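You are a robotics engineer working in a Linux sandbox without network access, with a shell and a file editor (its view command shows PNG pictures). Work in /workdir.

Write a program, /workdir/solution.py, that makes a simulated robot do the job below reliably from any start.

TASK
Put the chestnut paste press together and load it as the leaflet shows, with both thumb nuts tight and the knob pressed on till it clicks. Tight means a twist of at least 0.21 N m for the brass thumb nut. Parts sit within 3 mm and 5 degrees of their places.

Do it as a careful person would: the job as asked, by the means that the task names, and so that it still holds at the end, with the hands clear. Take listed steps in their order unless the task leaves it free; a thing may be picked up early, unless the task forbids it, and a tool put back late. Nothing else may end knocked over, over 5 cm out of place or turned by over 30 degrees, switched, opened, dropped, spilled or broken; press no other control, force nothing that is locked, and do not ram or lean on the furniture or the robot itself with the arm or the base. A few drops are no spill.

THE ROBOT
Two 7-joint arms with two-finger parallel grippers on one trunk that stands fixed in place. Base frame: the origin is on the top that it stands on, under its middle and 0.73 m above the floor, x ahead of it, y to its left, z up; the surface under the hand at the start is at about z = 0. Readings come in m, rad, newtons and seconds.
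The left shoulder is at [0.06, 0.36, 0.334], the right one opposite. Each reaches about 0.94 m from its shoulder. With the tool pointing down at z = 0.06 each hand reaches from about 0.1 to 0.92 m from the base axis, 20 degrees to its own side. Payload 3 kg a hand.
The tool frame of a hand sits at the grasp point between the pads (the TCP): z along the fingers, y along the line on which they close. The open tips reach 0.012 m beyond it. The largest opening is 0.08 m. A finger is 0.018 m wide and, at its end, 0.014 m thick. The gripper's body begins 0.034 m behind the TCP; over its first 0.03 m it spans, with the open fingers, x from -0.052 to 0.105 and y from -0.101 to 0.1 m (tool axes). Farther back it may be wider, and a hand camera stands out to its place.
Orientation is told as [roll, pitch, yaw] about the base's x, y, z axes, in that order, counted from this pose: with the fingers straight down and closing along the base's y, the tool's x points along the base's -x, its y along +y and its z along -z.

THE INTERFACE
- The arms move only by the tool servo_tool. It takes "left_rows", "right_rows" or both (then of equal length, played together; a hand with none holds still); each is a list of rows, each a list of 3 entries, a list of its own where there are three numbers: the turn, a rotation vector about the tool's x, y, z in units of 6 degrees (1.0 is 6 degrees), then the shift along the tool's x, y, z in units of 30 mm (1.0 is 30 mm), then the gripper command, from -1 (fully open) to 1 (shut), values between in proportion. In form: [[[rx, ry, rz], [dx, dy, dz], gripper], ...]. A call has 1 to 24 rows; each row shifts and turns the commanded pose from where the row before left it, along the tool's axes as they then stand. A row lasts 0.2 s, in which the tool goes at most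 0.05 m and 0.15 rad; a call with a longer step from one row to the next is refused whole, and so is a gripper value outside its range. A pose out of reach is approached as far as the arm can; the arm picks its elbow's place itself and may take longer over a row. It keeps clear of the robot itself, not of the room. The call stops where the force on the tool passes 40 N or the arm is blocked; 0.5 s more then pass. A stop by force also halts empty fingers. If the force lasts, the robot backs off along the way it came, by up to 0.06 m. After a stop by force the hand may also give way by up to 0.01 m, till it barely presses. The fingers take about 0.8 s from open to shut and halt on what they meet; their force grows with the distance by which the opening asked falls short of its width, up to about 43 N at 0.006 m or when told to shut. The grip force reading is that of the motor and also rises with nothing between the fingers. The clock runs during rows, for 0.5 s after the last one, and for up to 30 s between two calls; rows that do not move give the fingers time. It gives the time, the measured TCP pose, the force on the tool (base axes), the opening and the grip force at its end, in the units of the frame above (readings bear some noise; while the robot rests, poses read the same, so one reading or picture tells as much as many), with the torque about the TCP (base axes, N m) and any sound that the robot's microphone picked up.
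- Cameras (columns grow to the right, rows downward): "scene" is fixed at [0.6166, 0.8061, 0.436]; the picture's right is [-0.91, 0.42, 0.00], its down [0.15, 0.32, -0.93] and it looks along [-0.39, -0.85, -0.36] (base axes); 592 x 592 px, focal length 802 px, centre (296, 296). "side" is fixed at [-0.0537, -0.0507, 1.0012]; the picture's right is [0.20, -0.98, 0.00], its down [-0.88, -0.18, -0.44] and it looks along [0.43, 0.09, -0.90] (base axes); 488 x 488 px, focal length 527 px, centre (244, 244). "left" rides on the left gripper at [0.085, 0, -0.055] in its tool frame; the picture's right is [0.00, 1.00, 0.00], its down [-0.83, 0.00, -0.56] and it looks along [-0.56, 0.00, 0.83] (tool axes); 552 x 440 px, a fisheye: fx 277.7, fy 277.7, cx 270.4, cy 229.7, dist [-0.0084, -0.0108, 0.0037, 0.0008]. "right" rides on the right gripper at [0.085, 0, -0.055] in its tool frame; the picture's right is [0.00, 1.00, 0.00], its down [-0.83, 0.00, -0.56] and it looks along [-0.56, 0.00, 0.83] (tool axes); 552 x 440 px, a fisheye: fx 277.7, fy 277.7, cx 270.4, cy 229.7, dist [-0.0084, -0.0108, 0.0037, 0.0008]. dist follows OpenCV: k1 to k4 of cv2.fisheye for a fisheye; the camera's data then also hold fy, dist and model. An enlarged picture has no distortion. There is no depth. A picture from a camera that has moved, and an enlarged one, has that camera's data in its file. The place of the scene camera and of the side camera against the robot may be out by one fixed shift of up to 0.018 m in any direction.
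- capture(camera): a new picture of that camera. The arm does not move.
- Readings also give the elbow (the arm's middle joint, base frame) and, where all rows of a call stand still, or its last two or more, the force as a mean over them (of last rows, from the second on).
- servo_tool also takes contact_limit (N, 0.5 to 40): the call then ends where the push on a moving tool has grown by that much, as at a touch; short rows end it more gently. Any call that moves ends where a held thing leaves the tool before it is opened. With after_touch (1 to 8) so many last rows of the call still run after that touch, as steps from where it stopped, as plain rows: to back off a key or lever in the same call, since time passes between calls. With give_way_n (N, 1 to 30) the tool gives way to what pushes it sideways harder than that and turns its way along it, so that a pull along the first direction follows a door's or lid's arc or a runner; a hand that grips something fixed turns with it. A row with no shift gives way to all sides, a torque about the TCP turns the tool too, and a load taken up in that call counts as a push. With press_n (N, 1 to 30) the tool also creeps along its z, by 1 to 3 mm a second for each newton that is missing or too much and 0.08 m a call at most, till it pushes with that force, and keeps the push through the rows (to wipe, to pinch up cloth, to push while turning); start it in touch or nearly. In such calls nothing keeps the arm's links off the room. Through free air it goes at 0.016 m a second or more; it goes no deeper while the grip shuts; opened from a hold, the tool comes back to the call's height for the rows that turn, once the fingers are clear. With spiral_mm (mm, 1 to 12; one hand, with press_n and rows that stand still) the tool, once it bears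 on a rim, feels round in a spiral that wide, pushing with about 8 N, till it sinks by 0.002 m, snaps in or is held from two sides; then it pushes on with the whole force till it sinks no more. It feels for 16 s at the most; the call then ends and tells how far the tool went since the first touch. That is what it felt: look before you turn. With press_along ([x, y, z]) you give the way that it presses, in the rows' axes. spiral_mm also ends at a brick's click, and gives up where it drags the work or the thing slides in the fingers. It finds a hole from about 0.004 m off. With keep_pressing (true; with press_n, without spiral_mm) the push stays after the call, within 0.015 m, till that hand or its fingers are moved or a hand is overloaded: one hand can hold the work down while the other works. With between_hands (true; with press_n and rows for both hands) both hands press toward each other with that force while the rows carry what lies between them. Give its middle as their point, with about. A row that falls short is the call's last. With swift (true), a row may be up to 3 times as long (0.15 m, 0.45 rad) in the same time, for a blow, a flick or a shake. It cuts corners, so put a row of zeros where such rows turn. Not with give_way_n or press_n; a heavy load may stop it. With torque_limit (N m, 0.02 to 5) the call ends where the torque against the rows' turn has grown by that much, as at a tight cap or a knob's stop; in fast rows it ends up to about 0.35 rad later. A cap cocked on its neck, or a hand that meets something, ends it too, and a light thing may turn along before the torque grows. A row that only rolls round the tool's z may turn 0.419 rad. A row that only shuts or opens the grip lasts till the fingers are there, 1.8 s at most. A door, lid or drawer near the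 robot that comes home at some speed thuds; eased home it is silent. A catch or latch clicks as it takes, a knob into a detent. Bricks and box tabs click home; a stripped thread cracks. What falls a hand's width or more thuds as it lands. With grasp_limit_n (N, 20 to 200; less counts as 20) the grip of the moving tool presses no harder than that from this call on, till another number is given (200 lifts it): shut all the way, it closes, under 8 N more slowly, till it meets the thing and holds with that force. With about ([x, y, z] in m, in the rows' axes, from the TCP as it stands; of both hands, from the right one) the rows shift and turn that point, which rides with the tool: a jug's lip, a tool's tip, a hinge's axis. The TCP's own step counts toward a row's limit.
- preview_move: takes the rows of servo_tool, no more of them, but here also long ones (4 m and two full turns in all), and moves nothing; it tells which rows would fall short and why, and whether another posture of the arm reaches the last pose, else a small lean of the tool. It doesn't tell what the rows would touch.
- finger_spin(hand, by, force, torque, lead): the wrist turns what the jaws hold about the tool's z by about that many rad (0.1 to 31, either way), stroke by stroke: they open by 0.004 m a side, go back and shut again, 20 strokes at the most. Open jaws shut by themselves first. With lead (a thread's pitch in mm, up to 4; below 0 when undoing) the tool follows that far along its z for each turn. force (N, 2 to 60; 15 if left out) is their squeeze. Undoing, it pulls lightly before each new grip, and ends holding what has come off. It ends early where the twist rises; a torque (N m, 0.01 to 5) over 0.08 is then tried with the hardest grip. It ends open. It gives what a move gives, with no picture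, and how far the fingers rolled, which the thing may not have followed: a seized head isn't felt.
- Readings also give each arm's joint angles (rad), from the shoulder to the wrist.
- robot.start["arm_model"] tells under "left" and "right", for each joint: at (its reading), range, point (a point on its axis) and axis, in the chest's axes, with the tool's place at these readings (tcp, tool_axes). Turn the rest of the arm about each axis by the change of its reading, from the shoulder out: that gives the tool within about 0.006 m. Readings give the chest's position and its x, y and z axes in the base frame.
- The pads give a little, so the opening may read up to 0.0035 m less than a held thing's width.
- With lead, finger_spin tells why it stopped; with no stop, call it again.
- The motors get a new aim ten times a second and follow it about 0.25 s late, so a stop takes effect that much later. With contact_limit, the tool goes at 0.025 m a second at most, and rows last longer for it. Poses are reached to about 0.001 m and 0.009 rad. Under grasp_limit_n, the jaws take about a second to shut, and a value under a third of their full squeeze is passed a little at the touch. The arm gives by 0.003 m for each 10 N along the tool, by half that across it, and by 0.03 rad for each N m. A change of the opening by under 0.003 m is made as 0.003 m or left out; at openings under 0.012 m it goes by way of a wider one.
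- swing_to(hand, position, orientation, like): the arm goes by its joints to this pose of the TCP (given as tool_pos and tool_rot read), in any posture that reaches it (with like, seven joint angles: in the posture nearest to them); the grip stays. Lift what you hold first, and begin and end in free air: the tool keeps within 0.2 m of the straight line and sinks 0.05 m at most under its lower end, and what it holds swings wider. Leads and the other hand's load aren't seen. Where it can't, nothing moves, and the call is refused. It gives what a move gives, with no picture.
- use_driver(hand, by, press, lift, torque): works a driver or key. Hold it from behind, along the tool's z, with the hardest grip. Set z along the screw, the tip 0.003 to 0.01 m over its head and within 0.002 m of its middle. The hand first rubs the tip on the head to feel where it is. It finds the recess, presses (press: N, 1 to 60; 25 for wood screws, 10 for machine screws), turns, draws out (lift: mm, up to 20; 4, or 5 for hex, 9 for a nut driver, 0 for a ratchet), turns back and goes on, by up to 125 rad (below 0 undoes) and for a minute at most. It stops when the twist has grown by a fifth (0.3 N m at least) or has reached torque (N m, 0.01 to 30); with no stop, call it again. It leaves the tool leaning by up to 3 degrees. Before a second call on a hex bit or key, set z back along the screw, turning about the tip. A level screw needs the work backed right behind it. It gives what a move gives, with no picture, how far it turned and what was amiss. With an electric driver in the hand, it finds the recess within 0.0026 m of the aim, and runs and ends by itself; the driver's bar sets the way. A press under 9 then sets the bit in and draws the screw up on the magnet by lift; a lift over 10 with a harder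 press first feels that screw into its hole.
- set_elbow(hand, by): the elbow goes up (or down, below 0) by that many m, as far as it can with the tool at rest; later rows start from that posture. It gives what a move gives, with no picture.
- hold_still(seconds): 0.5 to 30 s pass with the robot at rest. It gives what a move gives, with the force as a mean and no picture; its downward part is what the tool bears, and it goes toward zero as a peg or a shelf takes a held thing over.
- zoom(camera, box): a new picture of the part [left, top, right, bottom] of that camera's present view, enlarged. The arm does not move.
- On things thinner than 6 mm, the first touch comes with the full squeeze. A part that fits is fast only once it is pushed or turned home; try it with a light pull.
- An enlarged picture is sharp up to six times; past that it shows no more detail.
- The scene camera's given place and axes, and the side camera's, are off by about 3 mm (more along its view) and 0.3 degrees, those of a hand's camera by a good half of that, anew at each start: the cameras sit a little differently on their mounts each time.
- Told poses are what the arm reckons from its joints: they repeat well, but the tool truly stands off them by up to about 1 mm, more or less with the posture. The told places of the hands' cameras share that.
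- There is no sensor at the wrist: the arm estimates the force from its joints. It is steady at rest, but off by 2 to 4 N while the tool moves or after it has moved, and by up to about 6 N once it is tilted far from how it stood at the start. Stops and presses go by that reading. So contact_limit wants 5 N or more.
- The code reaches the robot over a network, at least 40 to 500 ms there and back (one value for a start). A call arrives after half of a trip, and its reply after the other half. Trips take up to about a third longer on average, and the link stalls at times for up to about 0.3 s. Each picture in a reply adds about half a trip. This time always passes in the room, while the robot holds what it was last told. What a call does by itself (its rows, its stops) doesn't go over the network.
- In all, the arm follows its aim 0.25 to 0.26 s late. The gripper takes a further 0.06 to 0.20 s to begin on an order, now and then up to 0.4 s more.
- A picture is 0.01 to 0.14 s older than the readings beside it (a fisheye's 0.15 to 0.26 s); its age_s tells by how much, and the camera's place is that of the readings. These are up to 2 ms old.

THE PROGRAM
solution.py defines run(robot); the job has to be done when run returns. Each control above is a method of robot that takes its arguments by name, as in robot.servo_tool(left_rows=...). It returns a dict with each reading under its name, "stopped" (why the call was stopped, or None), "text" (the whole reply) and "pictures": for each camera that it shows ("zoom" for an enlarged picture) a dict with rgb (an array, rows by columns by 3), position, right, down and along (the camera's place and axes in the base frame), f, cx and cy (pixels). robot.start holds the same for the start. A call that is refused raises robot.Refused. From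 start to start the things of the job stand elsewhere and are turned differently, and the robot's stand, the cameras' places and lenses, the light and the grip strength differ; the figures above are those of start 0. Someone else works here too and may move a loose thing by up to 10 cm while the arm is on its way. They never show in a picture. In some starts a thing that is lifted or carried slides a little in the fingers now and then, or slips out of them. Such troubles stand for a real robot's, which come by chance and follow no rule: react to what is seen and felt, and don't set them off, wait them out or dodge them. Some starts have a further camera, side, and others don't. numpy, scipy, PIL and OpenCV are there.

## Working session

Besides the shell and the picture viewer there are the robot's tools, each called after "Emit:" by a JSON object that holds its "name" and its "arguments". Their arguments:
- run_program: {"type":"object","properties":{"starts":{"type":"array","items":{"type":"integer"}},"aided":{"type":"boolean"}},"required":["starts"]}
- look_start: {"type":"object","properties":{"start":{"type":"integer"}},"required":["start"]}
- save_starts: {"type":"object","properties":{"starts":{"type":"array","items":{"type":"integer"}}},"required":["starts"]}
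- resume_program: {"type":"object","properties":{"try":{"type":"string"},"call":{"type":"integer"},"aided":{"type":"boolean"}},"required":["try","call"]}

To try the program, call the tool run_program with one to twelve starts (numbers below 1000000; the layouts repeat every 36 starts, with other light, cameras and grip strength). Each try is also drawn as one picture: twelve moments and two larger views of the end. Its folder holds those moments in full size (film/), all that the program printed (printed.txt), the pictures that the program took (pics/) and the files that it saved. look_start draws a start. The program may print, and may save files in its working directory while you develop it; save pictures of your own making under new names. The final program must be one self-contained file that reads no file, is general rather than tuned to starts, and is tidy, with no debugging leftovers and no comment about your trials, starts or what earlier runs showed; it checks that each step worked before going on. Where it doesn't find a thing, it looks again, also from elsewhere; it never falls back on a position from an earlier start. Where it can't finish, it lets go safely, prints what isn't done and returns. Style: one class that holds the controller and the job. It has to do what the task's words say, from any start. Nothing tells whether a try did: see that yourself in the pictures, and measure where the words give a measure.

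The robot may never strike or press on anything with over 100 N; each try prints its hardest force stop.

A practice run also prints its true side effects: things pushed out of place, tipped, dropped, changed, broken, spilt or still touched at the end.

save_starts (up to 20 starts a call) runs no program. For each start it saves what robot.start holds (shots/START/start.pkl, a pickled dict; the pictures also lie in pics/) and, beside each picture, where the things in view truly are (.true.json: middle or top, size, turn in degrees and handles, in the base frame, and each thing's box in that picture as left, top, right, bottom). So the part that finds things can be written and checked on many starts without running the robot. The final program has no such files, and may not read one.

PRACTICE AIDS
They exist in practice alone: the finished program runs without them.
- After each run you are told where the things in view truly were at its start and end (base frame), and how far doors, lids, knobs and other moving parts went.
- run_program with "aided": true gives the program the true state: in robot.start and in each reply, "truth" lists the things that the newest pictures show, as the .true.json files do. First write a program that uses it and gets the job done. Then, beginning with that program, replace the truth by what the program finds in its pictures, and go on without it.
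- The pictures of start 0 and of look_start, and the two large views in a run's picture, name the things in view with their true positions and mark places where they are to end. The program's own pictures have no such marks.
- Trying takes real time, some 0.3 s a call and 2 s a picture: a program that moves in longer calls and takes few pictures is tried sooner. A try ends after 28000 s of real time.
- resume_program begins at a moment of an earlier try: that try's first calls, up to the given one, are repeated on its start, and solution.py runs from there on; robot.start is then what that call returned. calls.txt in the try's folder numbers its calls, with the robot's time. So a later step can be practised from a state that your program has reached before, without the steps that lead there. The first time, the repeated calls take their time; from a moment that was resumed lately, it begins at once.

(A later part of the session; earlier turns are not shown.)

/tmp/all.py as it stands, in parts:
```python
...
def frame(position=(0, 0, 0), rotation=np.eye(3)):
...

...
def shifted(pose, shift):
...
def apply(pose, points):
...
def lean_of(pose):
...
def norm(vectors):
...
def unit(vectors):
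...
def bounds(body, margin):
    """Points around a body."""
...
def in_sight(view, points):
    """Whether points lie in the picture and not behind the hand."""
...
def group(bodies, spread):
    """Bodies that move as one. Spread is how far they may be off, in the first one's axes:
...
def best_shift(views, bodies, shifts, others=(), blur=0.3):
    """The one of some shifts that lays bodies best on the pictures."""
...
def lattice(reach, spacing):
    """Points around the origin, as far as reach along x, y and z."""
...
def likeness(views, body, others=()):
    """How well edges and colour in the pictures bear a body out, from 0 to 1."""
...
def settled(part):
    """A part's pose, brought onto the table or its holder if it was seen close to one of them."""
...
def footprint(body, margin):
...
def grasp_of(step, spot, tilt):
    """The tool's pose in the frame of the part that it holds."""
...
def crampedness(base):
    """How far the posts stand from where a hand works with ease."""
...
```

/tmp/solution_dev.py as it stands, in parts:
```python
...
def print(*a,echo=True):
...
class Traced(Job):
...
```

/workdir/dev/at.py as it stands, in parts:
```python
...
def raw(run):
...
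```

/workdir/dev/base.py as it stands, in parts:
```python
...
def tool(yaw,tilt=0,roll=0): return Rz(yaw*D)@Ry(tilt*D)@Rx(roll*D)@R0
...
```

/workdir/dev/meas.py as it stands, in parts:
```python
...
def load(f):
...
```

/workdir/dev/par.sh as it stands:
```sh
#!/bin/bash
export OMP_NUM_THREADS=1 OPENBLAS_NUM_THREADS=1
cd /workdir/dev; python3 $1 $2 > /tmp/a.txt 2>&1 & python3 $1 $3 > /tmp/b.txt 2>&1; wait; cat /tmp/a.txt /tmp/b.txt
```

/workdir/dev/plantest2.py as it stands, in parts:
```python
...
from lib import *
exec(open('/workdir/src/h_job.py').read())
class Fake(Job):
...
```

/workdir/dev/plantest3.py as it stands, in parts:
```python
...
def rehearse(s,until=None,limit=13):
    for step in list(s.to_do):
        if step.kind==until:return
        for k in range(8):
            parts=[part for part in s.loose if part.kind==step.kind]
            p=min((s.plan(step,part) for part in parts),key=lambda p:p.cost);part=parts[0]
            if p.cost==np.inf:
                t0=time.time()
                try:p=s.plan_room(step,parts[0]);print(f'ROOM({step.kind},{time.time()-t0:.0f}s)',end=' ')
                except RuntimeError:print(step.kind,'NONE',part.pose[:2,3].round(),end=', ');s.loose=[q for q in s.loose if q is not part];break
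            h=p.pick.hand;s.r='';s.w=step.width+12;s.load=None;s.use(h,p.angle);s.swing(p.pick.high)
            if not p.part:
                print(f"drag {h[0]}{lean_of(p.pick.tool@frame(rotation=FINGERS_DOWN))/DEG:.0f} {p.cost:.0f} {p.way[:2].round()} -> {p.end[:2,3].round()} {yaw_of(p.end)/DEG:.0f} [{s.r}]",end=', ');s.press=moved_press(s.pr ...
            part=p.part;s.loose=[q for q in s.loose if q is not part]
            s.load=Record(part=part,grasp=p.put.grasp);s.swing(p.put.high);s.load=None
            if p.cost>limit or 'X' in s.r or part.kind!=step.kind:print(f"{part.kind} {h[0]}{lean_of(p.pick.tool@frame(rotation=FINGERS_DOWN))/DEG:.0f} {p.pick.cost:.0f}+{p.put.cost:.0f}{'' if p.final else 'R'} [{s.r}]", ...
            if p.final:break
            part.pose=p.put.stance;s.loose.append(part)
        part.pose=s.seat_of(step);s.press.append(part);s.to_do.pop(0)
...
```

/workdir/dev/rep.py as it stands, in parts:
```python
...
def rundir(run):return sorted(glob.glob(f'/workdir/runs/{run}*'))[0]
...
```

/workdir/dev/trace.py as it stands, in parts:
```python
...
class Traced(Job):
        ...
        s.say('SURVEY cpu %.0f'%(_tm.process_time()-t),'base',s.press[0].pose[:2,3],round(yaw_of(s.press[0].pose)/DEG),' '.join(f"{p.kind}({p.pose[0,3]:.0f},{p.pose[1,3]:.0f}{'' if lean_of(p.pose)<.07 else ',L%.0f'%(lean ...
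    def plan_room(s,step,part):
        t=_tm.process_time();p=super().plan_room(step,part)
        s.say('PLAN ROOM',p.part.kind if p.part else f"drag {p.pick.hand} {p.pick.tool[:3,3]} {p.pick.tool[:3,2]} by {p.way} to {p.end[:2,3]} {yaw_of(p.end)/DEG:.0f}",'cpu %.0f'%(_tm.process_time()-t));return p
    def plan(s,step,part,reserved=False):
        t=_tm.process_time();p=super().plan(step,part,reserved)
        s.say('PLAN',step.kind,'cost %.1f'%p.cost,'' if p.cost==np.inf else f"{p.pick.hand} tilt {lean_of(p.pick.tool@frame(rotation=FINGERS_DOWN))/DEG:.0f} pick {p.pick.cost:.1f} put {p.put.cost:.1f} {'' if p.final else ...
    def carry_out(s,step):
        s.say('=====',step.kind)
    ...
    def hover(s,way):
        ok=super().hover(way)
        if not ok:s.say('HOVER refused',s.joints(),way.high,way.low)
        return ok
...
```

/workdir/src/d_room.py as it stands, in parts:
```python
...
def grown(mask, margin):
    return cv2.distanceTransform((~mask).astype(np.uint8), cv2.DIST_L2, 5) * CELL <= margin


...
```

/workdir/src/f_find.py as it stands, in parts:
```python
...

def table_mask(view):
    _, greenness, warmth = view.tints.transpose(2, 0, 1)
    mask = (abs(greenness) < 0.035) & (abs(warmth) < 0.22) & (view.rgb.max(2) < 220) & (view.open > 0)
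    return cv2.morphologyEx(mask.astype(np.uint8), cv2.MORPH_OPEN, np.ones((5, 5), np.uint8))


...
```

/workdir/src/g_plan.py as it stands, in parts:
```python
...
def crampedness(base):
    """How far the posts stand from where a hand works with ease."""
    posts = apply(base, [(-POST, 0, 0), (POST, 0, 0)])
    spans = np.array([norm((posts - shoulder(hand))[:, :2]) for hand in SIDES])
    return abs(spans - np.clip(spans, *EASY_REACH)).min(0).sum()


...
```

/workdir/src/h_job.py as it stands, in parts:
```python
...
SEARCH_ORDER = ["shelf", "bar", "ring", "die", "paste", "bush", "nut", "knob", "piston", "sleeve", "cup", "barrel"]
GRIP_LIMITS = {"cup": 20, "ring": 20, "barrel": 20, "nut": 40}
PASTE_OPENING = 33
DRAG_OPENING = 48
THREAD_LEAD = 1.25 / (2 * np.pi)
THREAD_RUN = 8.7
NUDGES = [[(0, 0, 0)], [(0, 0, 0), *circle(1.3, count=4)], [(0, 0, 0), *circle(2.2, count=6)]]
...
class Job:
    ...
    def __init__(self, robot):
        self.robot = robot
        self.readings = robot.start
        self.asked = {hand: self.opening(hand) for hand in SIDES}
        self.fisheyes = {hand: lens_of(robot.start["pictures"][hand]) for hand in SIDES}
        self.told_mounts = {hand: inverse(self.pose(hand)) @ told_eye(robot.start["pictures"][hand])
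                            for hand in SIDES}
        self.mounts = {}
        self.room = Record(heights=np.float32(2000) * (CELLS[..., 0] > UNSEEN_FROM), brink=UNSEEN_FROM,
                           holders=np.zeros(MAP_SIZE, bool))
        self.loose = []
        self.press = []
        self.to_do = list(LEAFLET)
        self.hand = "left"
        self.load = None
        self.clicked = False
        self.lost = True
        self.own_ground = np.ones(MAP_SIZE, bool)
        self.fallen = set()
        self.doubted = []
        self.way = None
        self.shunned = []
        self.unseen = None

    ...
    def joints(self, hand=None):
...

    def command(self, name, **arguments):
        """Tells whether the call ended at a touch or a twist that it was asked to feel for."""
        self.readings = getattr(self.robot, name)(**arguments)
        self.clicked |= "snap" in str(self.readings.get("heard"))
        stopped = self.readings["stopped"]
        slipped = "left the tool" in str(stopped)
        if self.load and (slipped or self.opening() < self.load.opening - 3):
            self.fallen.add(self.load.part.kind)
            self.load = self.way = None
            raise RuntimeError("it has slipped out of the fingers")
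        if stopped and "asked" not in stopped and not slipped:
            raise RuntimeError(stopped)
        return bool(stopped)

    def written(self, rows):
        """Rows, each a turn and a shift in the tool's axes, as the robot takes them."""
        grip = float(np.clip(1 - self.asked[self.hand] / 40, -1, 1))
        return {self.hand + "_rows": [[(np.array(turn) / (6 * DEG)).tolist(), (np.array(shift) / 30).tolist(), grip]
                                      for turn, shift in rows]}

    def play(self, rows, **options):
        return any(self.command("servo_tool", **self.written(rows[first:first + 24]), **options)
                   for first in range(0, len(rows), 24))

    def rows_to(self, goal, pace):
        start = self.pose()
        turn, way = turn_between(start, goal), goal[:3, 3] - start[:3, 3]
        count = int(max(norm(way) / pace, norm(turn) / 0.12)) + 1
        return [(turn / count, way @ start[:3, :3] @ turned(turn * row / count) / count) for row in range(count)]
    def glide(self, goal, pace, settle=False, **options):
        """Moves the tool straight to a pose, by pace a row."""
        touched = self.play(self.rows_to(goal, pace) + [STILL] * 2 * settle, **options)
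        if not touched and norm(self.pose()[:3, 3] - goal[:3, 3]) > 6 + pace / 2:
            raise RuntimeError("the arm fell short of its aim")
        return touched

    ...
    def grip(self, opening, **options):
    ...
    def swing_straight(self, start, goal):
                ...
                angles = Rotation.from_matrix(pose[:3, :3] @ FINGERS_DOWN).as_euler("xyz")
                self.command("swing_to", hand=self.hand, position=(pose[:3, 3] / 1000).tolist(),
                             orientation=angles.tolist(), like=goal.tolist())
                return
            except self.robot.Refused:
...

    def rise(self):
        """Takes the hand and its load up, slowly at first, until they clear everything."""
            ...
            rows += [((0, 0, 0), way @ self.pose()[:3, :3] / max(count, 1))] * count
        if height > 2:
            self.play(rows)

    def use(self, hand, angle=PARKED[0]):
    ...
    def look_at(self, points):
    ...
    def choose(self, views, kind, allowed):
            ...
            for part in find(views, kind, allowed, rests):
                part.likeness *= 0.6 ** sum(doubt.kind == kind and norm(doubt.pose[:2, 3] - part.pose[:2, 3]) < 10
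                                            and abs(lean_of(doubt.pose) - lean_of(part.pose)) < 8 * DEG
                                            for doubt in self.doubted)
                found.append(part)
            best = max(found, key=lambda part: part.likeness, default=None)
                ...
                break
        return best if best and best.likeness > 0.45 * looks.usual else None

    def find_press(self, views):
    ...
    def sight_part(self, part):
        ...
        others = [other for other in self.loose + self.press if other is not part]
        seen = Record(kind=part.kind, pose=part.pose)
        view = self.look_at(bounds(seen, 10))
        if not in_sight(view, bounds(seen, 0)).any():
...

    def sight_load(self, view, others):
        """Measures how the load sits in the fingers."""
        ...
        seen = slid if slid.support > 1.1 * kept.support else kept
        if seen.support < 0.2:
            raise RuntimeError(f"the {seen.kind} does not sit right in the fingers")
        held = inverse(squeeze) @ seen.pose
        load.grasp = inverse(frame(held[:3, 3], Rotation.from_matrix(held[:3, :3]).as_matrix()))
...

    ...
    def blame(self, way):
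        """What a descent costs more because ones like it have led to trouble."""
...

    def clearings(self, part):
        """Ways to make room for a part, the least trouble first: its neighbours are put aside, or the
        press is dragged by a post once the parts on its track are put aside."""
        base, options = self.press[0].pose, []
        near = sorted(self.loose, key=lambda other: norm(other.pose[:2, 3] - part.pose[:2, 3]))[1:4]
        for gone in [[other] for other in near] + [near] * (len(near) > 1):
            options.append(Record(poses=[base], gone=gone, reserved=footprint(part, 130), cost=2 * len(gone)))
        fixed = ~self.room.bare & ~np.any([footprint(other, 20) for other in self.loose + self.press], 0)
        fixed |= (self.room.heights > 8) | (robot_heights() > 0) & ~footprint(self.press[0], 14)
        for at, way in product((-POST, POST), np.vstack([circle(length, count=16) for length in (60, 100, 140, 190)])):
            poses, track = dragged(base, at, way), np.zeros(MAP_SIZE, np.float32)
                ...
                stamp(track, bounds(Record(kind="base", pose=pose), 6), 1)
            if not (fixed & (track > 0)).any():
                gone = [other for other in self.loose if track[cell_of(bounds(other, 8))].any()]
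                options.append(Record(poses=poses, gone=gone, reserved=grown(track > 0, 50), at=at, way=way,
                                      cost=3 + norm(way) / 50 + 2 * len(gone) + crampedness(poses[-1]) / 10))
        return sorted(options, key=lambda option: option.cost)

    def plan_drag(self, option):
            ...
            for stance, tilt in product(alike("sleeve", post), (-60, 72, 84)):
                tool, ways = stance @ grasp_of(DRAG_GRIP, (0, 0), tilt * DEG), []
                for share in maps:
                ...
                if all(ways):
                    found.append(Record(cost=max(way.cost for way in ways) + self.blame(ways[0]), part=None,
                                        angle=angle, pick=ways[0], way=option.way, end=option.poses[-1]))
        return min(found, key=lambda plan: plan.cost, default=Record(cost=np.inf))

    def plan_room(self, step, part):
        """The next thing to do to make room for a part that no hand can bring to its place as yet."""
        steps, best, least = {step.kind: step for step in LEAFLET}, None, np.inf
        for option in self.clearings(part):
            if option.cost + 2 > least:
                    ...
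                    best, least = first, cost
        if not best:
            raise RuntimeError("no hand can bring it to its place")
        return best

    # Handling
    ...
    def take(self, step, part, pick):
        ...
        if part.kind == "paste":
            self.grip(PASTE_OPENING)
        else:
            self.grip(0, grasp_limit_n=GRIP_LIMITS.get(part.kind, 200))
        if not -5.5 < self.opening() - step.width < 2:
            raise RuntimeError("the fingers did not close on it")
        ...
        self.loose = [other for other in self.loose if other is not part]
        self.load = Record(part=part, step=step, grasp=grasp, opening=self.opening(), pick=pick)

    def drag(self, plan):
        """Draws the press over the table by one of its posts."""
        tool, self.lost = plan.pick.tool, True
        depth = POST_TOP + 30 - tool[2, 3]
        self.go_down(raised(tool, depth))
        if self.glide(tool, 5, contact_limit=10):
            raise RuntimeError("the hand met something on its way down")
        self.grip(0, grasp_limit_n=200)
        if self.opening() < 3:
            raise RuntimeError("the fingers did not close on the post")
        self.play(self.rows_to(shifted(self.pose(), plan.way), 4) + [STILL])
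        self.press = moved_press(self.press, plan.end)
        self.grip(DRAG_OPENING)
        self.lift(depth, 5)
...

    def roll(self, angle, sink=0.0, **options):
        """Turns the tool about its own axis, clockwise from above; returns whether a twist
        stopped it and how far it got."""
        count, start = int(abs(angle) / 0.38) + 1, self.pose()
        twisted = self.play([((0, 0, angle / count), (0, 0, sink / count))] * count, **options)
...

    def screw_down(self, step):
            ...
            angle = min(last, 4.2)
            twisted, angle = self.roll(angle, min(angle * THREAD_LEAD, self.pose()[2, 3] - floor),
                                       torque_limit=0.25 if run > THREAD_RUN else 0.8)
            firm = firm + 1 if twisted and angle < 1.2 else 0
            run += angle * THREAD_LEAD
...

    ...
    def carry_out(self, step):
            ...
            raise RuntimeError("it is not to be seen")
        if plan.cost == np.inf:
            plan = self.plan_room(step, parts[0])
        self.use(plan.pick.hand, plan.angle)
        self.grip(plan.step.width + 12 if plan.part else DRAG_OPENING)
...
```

```bash
cd /workdir
dev/e <<'EOF'
sub('D','cv2.DIST_L2, 5) * CELL <= margin','cv2.DIST_L2, 5) <= margin / CELL')
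sub('F','''def table_mask(view):''','''def sighted(view, part, others, least):
    """A part's pose as one close picture shows it; None if its likeness there is under least."""
    seen = Record(kind=part.kind, pose=part.pose)
    if in_sight(view, apply(part.pose, LOOKS[part.kind].probe)).sum() < 5:
        return part.pose
    seen.pose = shifted(seen.pose, best_shift([view], [seen], lattice((8, 8, 0), 0.5), others))
    lean = 3 if part.kind == "paste" or lean_of(part.pose) > 4 * DEG else 0.3
    fit([view], [group([seen], (3, 3, 2, lean, lean, 2 if SHAPES[part.kind].slab else 0))], others)
    return settled(seen) if likeness([view], seen, others) > least * LOOKS[part.kind].usual else None


def table_mask(view):''')
h=open('/workdir/src/h_job.py').read()
a=h.index('        seen = Record(kind=part.kind, pose=part.pose)\n');b=h.index('    def sight_load(')
sub('H',h[a:b],'''        view = self.look_at(bounds(part, 10))
        pose = sighted(view, part, others, 0.5 * 0.85 ** len(self.doubts))
        if pose is None:
            self.doubts.append(Record(kind=part.kind, view=view))
            raise RuntimeError(f"the {part.kind} is not where it was")
        part.pose = pose

''')
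a=h.index('                part.likeness *= 0.6 **');b=h.index('                found.append(part)')
sub('H',h[a:b],'''                if any(doubt.kind == kind and sighted(doubt.view, part, (), 0.5) is None for doubt in self.doubts):
                    part.likeness *= 0.6
''')
sub('H','self.doubted = []','self.doubts = []')
sub('H','''        self.load = Record(part=part, step=step, grasp=grasp, opening=self.opening(), pick=pick)
''','''        self.load = Record(part=part, step=step, grasp=grasp, opening=self.opening(), pick=pick)
        self.doubts = []

    def pinch(self, width):
        """Holds something soft. Jaws that come from far or ask for much squeeze it too hard."""
        for opening in width - np.arange(1.6, 6):
            self.grip(width + 8, grasp_limit_n=200)
            self.grip(opening + 3.2)
            self.grip(opening)
            self.grip(self.opening() if self.opening() > opening - 3 else opening)
            forces = [self.robot.hold_still(seconds=0.5)[self.hand + "_gripper_force"] for _ in range(3)]
            if np.mean(forces) > 0.6:
                return
        raise RuntimeError("the fingers did not close on it")
''')
sub('H','self.grip(PASTE_OPENING)','self.pinch(step.width)')
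sub('H','PASTE_OPENING = 33\n','')
sub('H','if not -5.5 < self.opening() - step.width < 2:','if not -min(7, 0.75 * step.width) < self.opening() - step.width < 2:')
sub('H','"nut": 40','"nut": 33')
sub('H','THREAD_RUN = 8.7','THREAD_RUN = 9.7')
a=h.index('    def command(');b=h.index('    def written(')
sub('H',h[a:b],'''    def command(self, name, **arguments):
        """Tells whether the call ended early: as the grip slackened, or at a touch or a twist that
        it was asked to feel for."""
        self.readings = getattr(self.robot, name)(**arguments)
        self.clicked |= "snap" in str(self.readings.get("heard"))
        stopped = self.readings["stopped"]
        if self.load and self.opening() < self.load.opening - 3:
            self.lose_load()
        if stopped and "asked" not in stopped and not self.slackened():
            raise RuntimeError(stopped)
        return bool(stopped)

    def slackened(self):
        return "left the tool" in str(self.readings["stopped"])

    def lose_load(self):
        self.fallen.add(self.load.part.kind)
        self.load = self.way = None
        raise RuntimeError("it has slipped out of the fingers")

    def grip_force(self):
        return np.mean([self.robot.hold_still(seconds=0.5)[self.hand + "_gripper_force"] for _ in range(3)])

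    def check_load(self):
        if self.load and self.grip_force() < 0.3:
            self.lose_load()

''')
sub('H','''            forces = [self.robot.hold_still(seconds=0.5)[self.hand + "_gripper_force"] for _ in range(3)]
            if np.mean(forces) > 0.6:''','''            if self.grip_force() > 0.6:''')
sub('H','''        if not touched and norm(self.pose()''','''        if self.slackened():
            self.check_load()
            return self.glide(goal, pace, settle, **options)
        if not touched and norm(self.pose()''')
sub('H','''                self.command("swing_to", hand=self.hand, position=(pose[:3, 3] / 1000).tolist(),
                             orientation=angles.tolist(), like=goal.tolist())
''','''                while self.command("swing_to", hand=self.hand, position=(pose[:3, 3] / 1000).tolist(),
                                   orientation=angles.tolist(), like=goal.tolist()):
                    self.check_load()
''')
sub('H','''        if height > 2:
            self.play(rows)
''','''        if height > 2 and self.play(rows):
            self.check_load()
            self.rise()
''')
sub('H','''        if seen.support < 0.2:
''','''        if seen.support < 0.2:
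            self.check_load()
''')
sub('H','''def roll(self, angle, sink=0.0, **options):''','''def roll(self, angle, sink=0.0, pace=0.38, **options):''')
sub('H','int(abs(angle) / 0.38)','int(abs(angle) / pace)')
sub('H','''            twisted, angle = self.roll(angle, min(angle * THREAD_LEAD, self.pose()[2, 3] - floor),
                                       torque_limit=0.25 if run > THREAD_RUN else 0.8)
            firm = firm + 1 if twisted and angle < 1.2 else 0''','''            pace, torque = (0.1, TIGHT) if run > THREAD_RUN else (0.38, 0.8)
            twisted, angle = self.roll(angle, min(angle * THREAD_LEAD, self.pose()[2, 3] - floor), pace,
                                       torque_limit=torque)
            firm = firm + 1 if twisted and angle < 0.6 else 0''')
sub('H','THREAD_RUN = 9.7\n','THREAD_RUN = 9.7\nTIGHT = 0.24\n')
# dragging
sub('G','''    """How far the posts stand from where a hand works with ease."""''','''    """How far the posts stand from where a hand works with ease; past 1, hardly any can."""''')
sub('G','''    return abs(spans - np.clip(spans, *EASY_REACH)).min(0).sum()''','''    return np.maximum((EASY_REACH[0] - spans) / 25, (spans - EASY_REACH[1]) / 62).min(0).max(initial=0)''')
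sub('H','''            if not (fixed & (track > 0)).any():''','''            if crampedness(poses[-1]) < 0.8 and not (fixed & (track > 0)).any():''')
sub('H','crampedness(poses[-1]) / 10','6 * crampedness(poses[-1])')
sub('H','''                tool, ways = stance @ grasp_of(DRAG_GRIP, (0, 0), tilt * DEG), []''','''                tool, ways = stance @ grasp_of(DRAG_GRIP, (0, 0), tilt * DEG) @ frame((0, 0, 7)), []''')
sub('H','''                    found.append(Record(cost=max(way.cost for way in ways) + self.blame(ways[0]), part=None,
''','''                    pull = max(0.2 - unit(option.way) @ tool[:3, 2], 0)
                    found.append(Record(cost=max(way.cost for way in ways) + 15 * pull + self.blame(ways[0]), part=None,
''')
sub('H','''        if not best:
            raise RuntimeError("no hand can bring it to its place")
        return best
''','''        return best
''')
sub('H','''    def plan_room(self, step, part):
        """The next thing to do to make room for a part that no hand can bring to its place as yet."""
        steps, best, least = {step.kind: step for step in LEAFLET}, None, np.inf
        for option in self.clearings(part):''','''    def plan_room(self, step, part, options):
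        """The next thing to do in the best of some ways to make room for a part; None if none helps."""
        steps, best, least = {step.kind: step for step in LEAFLET}, None, np.inf
        for option in sorted(options, key=lambda option: option.cost):''')
a=h.index('    def clearings(');b=h.index('        fixed = ~self.room.bare')
sub('H',h[a:b],'''    def clearings(self, part):
        """Ways to make room around a part by putting its neighbours aside."""
        near = sorted(self.loose, key=lambda other: norm(other.pose[:2, 3] - part.pose[:2, 3]))[1:4]
        return [Record(poses=[self.press[0].pose], gone=gone, reserved=footprint(part, 130), cost=2 * len(gone))
                for gone in [[other] for other in near] + [near] * (len(near) > 1)]

    def tracks(self):
        """Ways to make room by dragging the press, once the parts on its track are put aside."""
        base, options = self.press[0].pose, []
''')
sub('H','''        return sorted(options, key=lambda option: option.cost)
''','''        return options
''')
sub('H','''        if plan.cost == np.inf:
            plan = self.plan_room(step, parts[0])
''','''        stuck = plan.cost == np.inf
        if stuck or crampedness(self.press[0].pose) > 1:
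            plan = self.plan_room(step, parts[0], self.tracks() + self.clearings(parts[0]) * int(stuck)) or plan
        if plan.cost == np.inf:
            raise RuntimeError("no hand can bring it to its place")
''')
sub('T','''    def plan_room(s,step,part):
        t=_tm.process_time();p=super().plan_room(step,part)
        s.say('PLAN ROOM',p.part.kind''','''    def plan_room(s,step,part,options):
        t=_tm.process_time();Traced.quiet=True;p=super().plan_room(step,part,options);Traced.quiet=False
        s.say('PLAN ROOM',None if not p else p.part.kind''')
sub('T','''p=super().plan(step,part,reserved)
''','''p=super().plan(step,part,reserved)
        if getattr(Traced,'quiet',0):return p
''')
sub('T','''        if not ok:s.say('HOVER refused',s.joints(),way.high,way.low)''','''        s.say('  . hover ok' if ok else 'HOVER refused',s.hand[0],way.tool[:3,3],'%.1f'%way.cost,way.high,way.low)''')
sub('dev/plantest3.py','''            if p.cost==np.inf:
                t0=time.time()
                try:p=s.plan_room(step,parts[0]);print(f'ROOM({step.kind},{time.time()-t0:.0f}s)',end=' ')
                except RuntimeError:print''','''            if p.cost==np.inf or crampedness(s.press[0].pose)>1:
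                t0=time.time()
                p=s.plan_room(step,parts[0],s.tracks()+s.clearings(parts[0])*int(p.cost==np.inf)) or p;print(f'ROOM({step.kind},{time.time()-t0:.0f}s)',end=' ')
                if p.cost==np.inf:print''')
EOF
dev/py <<'EOF'
from plantest3 import *
L=[]
for run in ('031_start1','034_start3','034_start6','035_start11','035_start10'):
    R=raw(run);tr=open(rundir(run)+'/trace.txt').read()
    for i,(n,k,r) in enumerate(R):
        if n=='preview_move':
            h='left' if 'left_rows' in k else 'right';q=R[i-1][2][h+'_joint angles']
            import re
            bad=bool(re.search(rf'#{i} \d+s HOVER refused',tr))
            if abs(q[2])>.9:L.append((round(abs(q[2]),1),round(q[1],1),round(q[3],1),'X' if bad else ''))
print(sorted(set(L)))
EOF
dev/par.sh plantest3.py "11" "13"
```

```text
[(1.3, 0.2, 2.3, 'X'), (1.9, 0.5, 2.3, ''), (1.9, 0.7, 2.2, ''), (2.2, 1.3, 2.8, ''), (2.2, 1.3, 2.8, 'X'), (2.2, 1.4, 2.9, 'X'), (2.3, 1.3, 2.8, 'X'), (2.4, 1.3, 2.8, 'X')]
11: ROOM(cup,18s) shelf l24 3+1R [12], ROOM(cup,11s) die r0 1+1R [221], ROOM(cup,9s) drag l84 4 [ 56. -83.] -> [324. 356.] -168 [21], sleeve l0 1+1R [11], 99s
13: shelf l36 4+1R [211], ROOM(ring,172s) nut r0 1+1R [111], ROOM(ring,129s) knob r0 2+1R [111], ROOM(ring,123s) drag l60 13 [-20. -98.] -> [291. 182.] -94 [21], 461s
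```

```bash
cd /workdir && ls && wc -l src/*.py solution.py
```

```text
dev
pics
runs
shots
solution.py
src
start0
    97 src/a_geom.py
   119 src/b_kin.py
   175 src/c_parts.py
   101 src/d_room.py
   249 src/e_vision.py
   186 src/f_find.py
   148 src/g_plan.py
   847 src/h_job.py
  2025 solution.py
  3947 total
```

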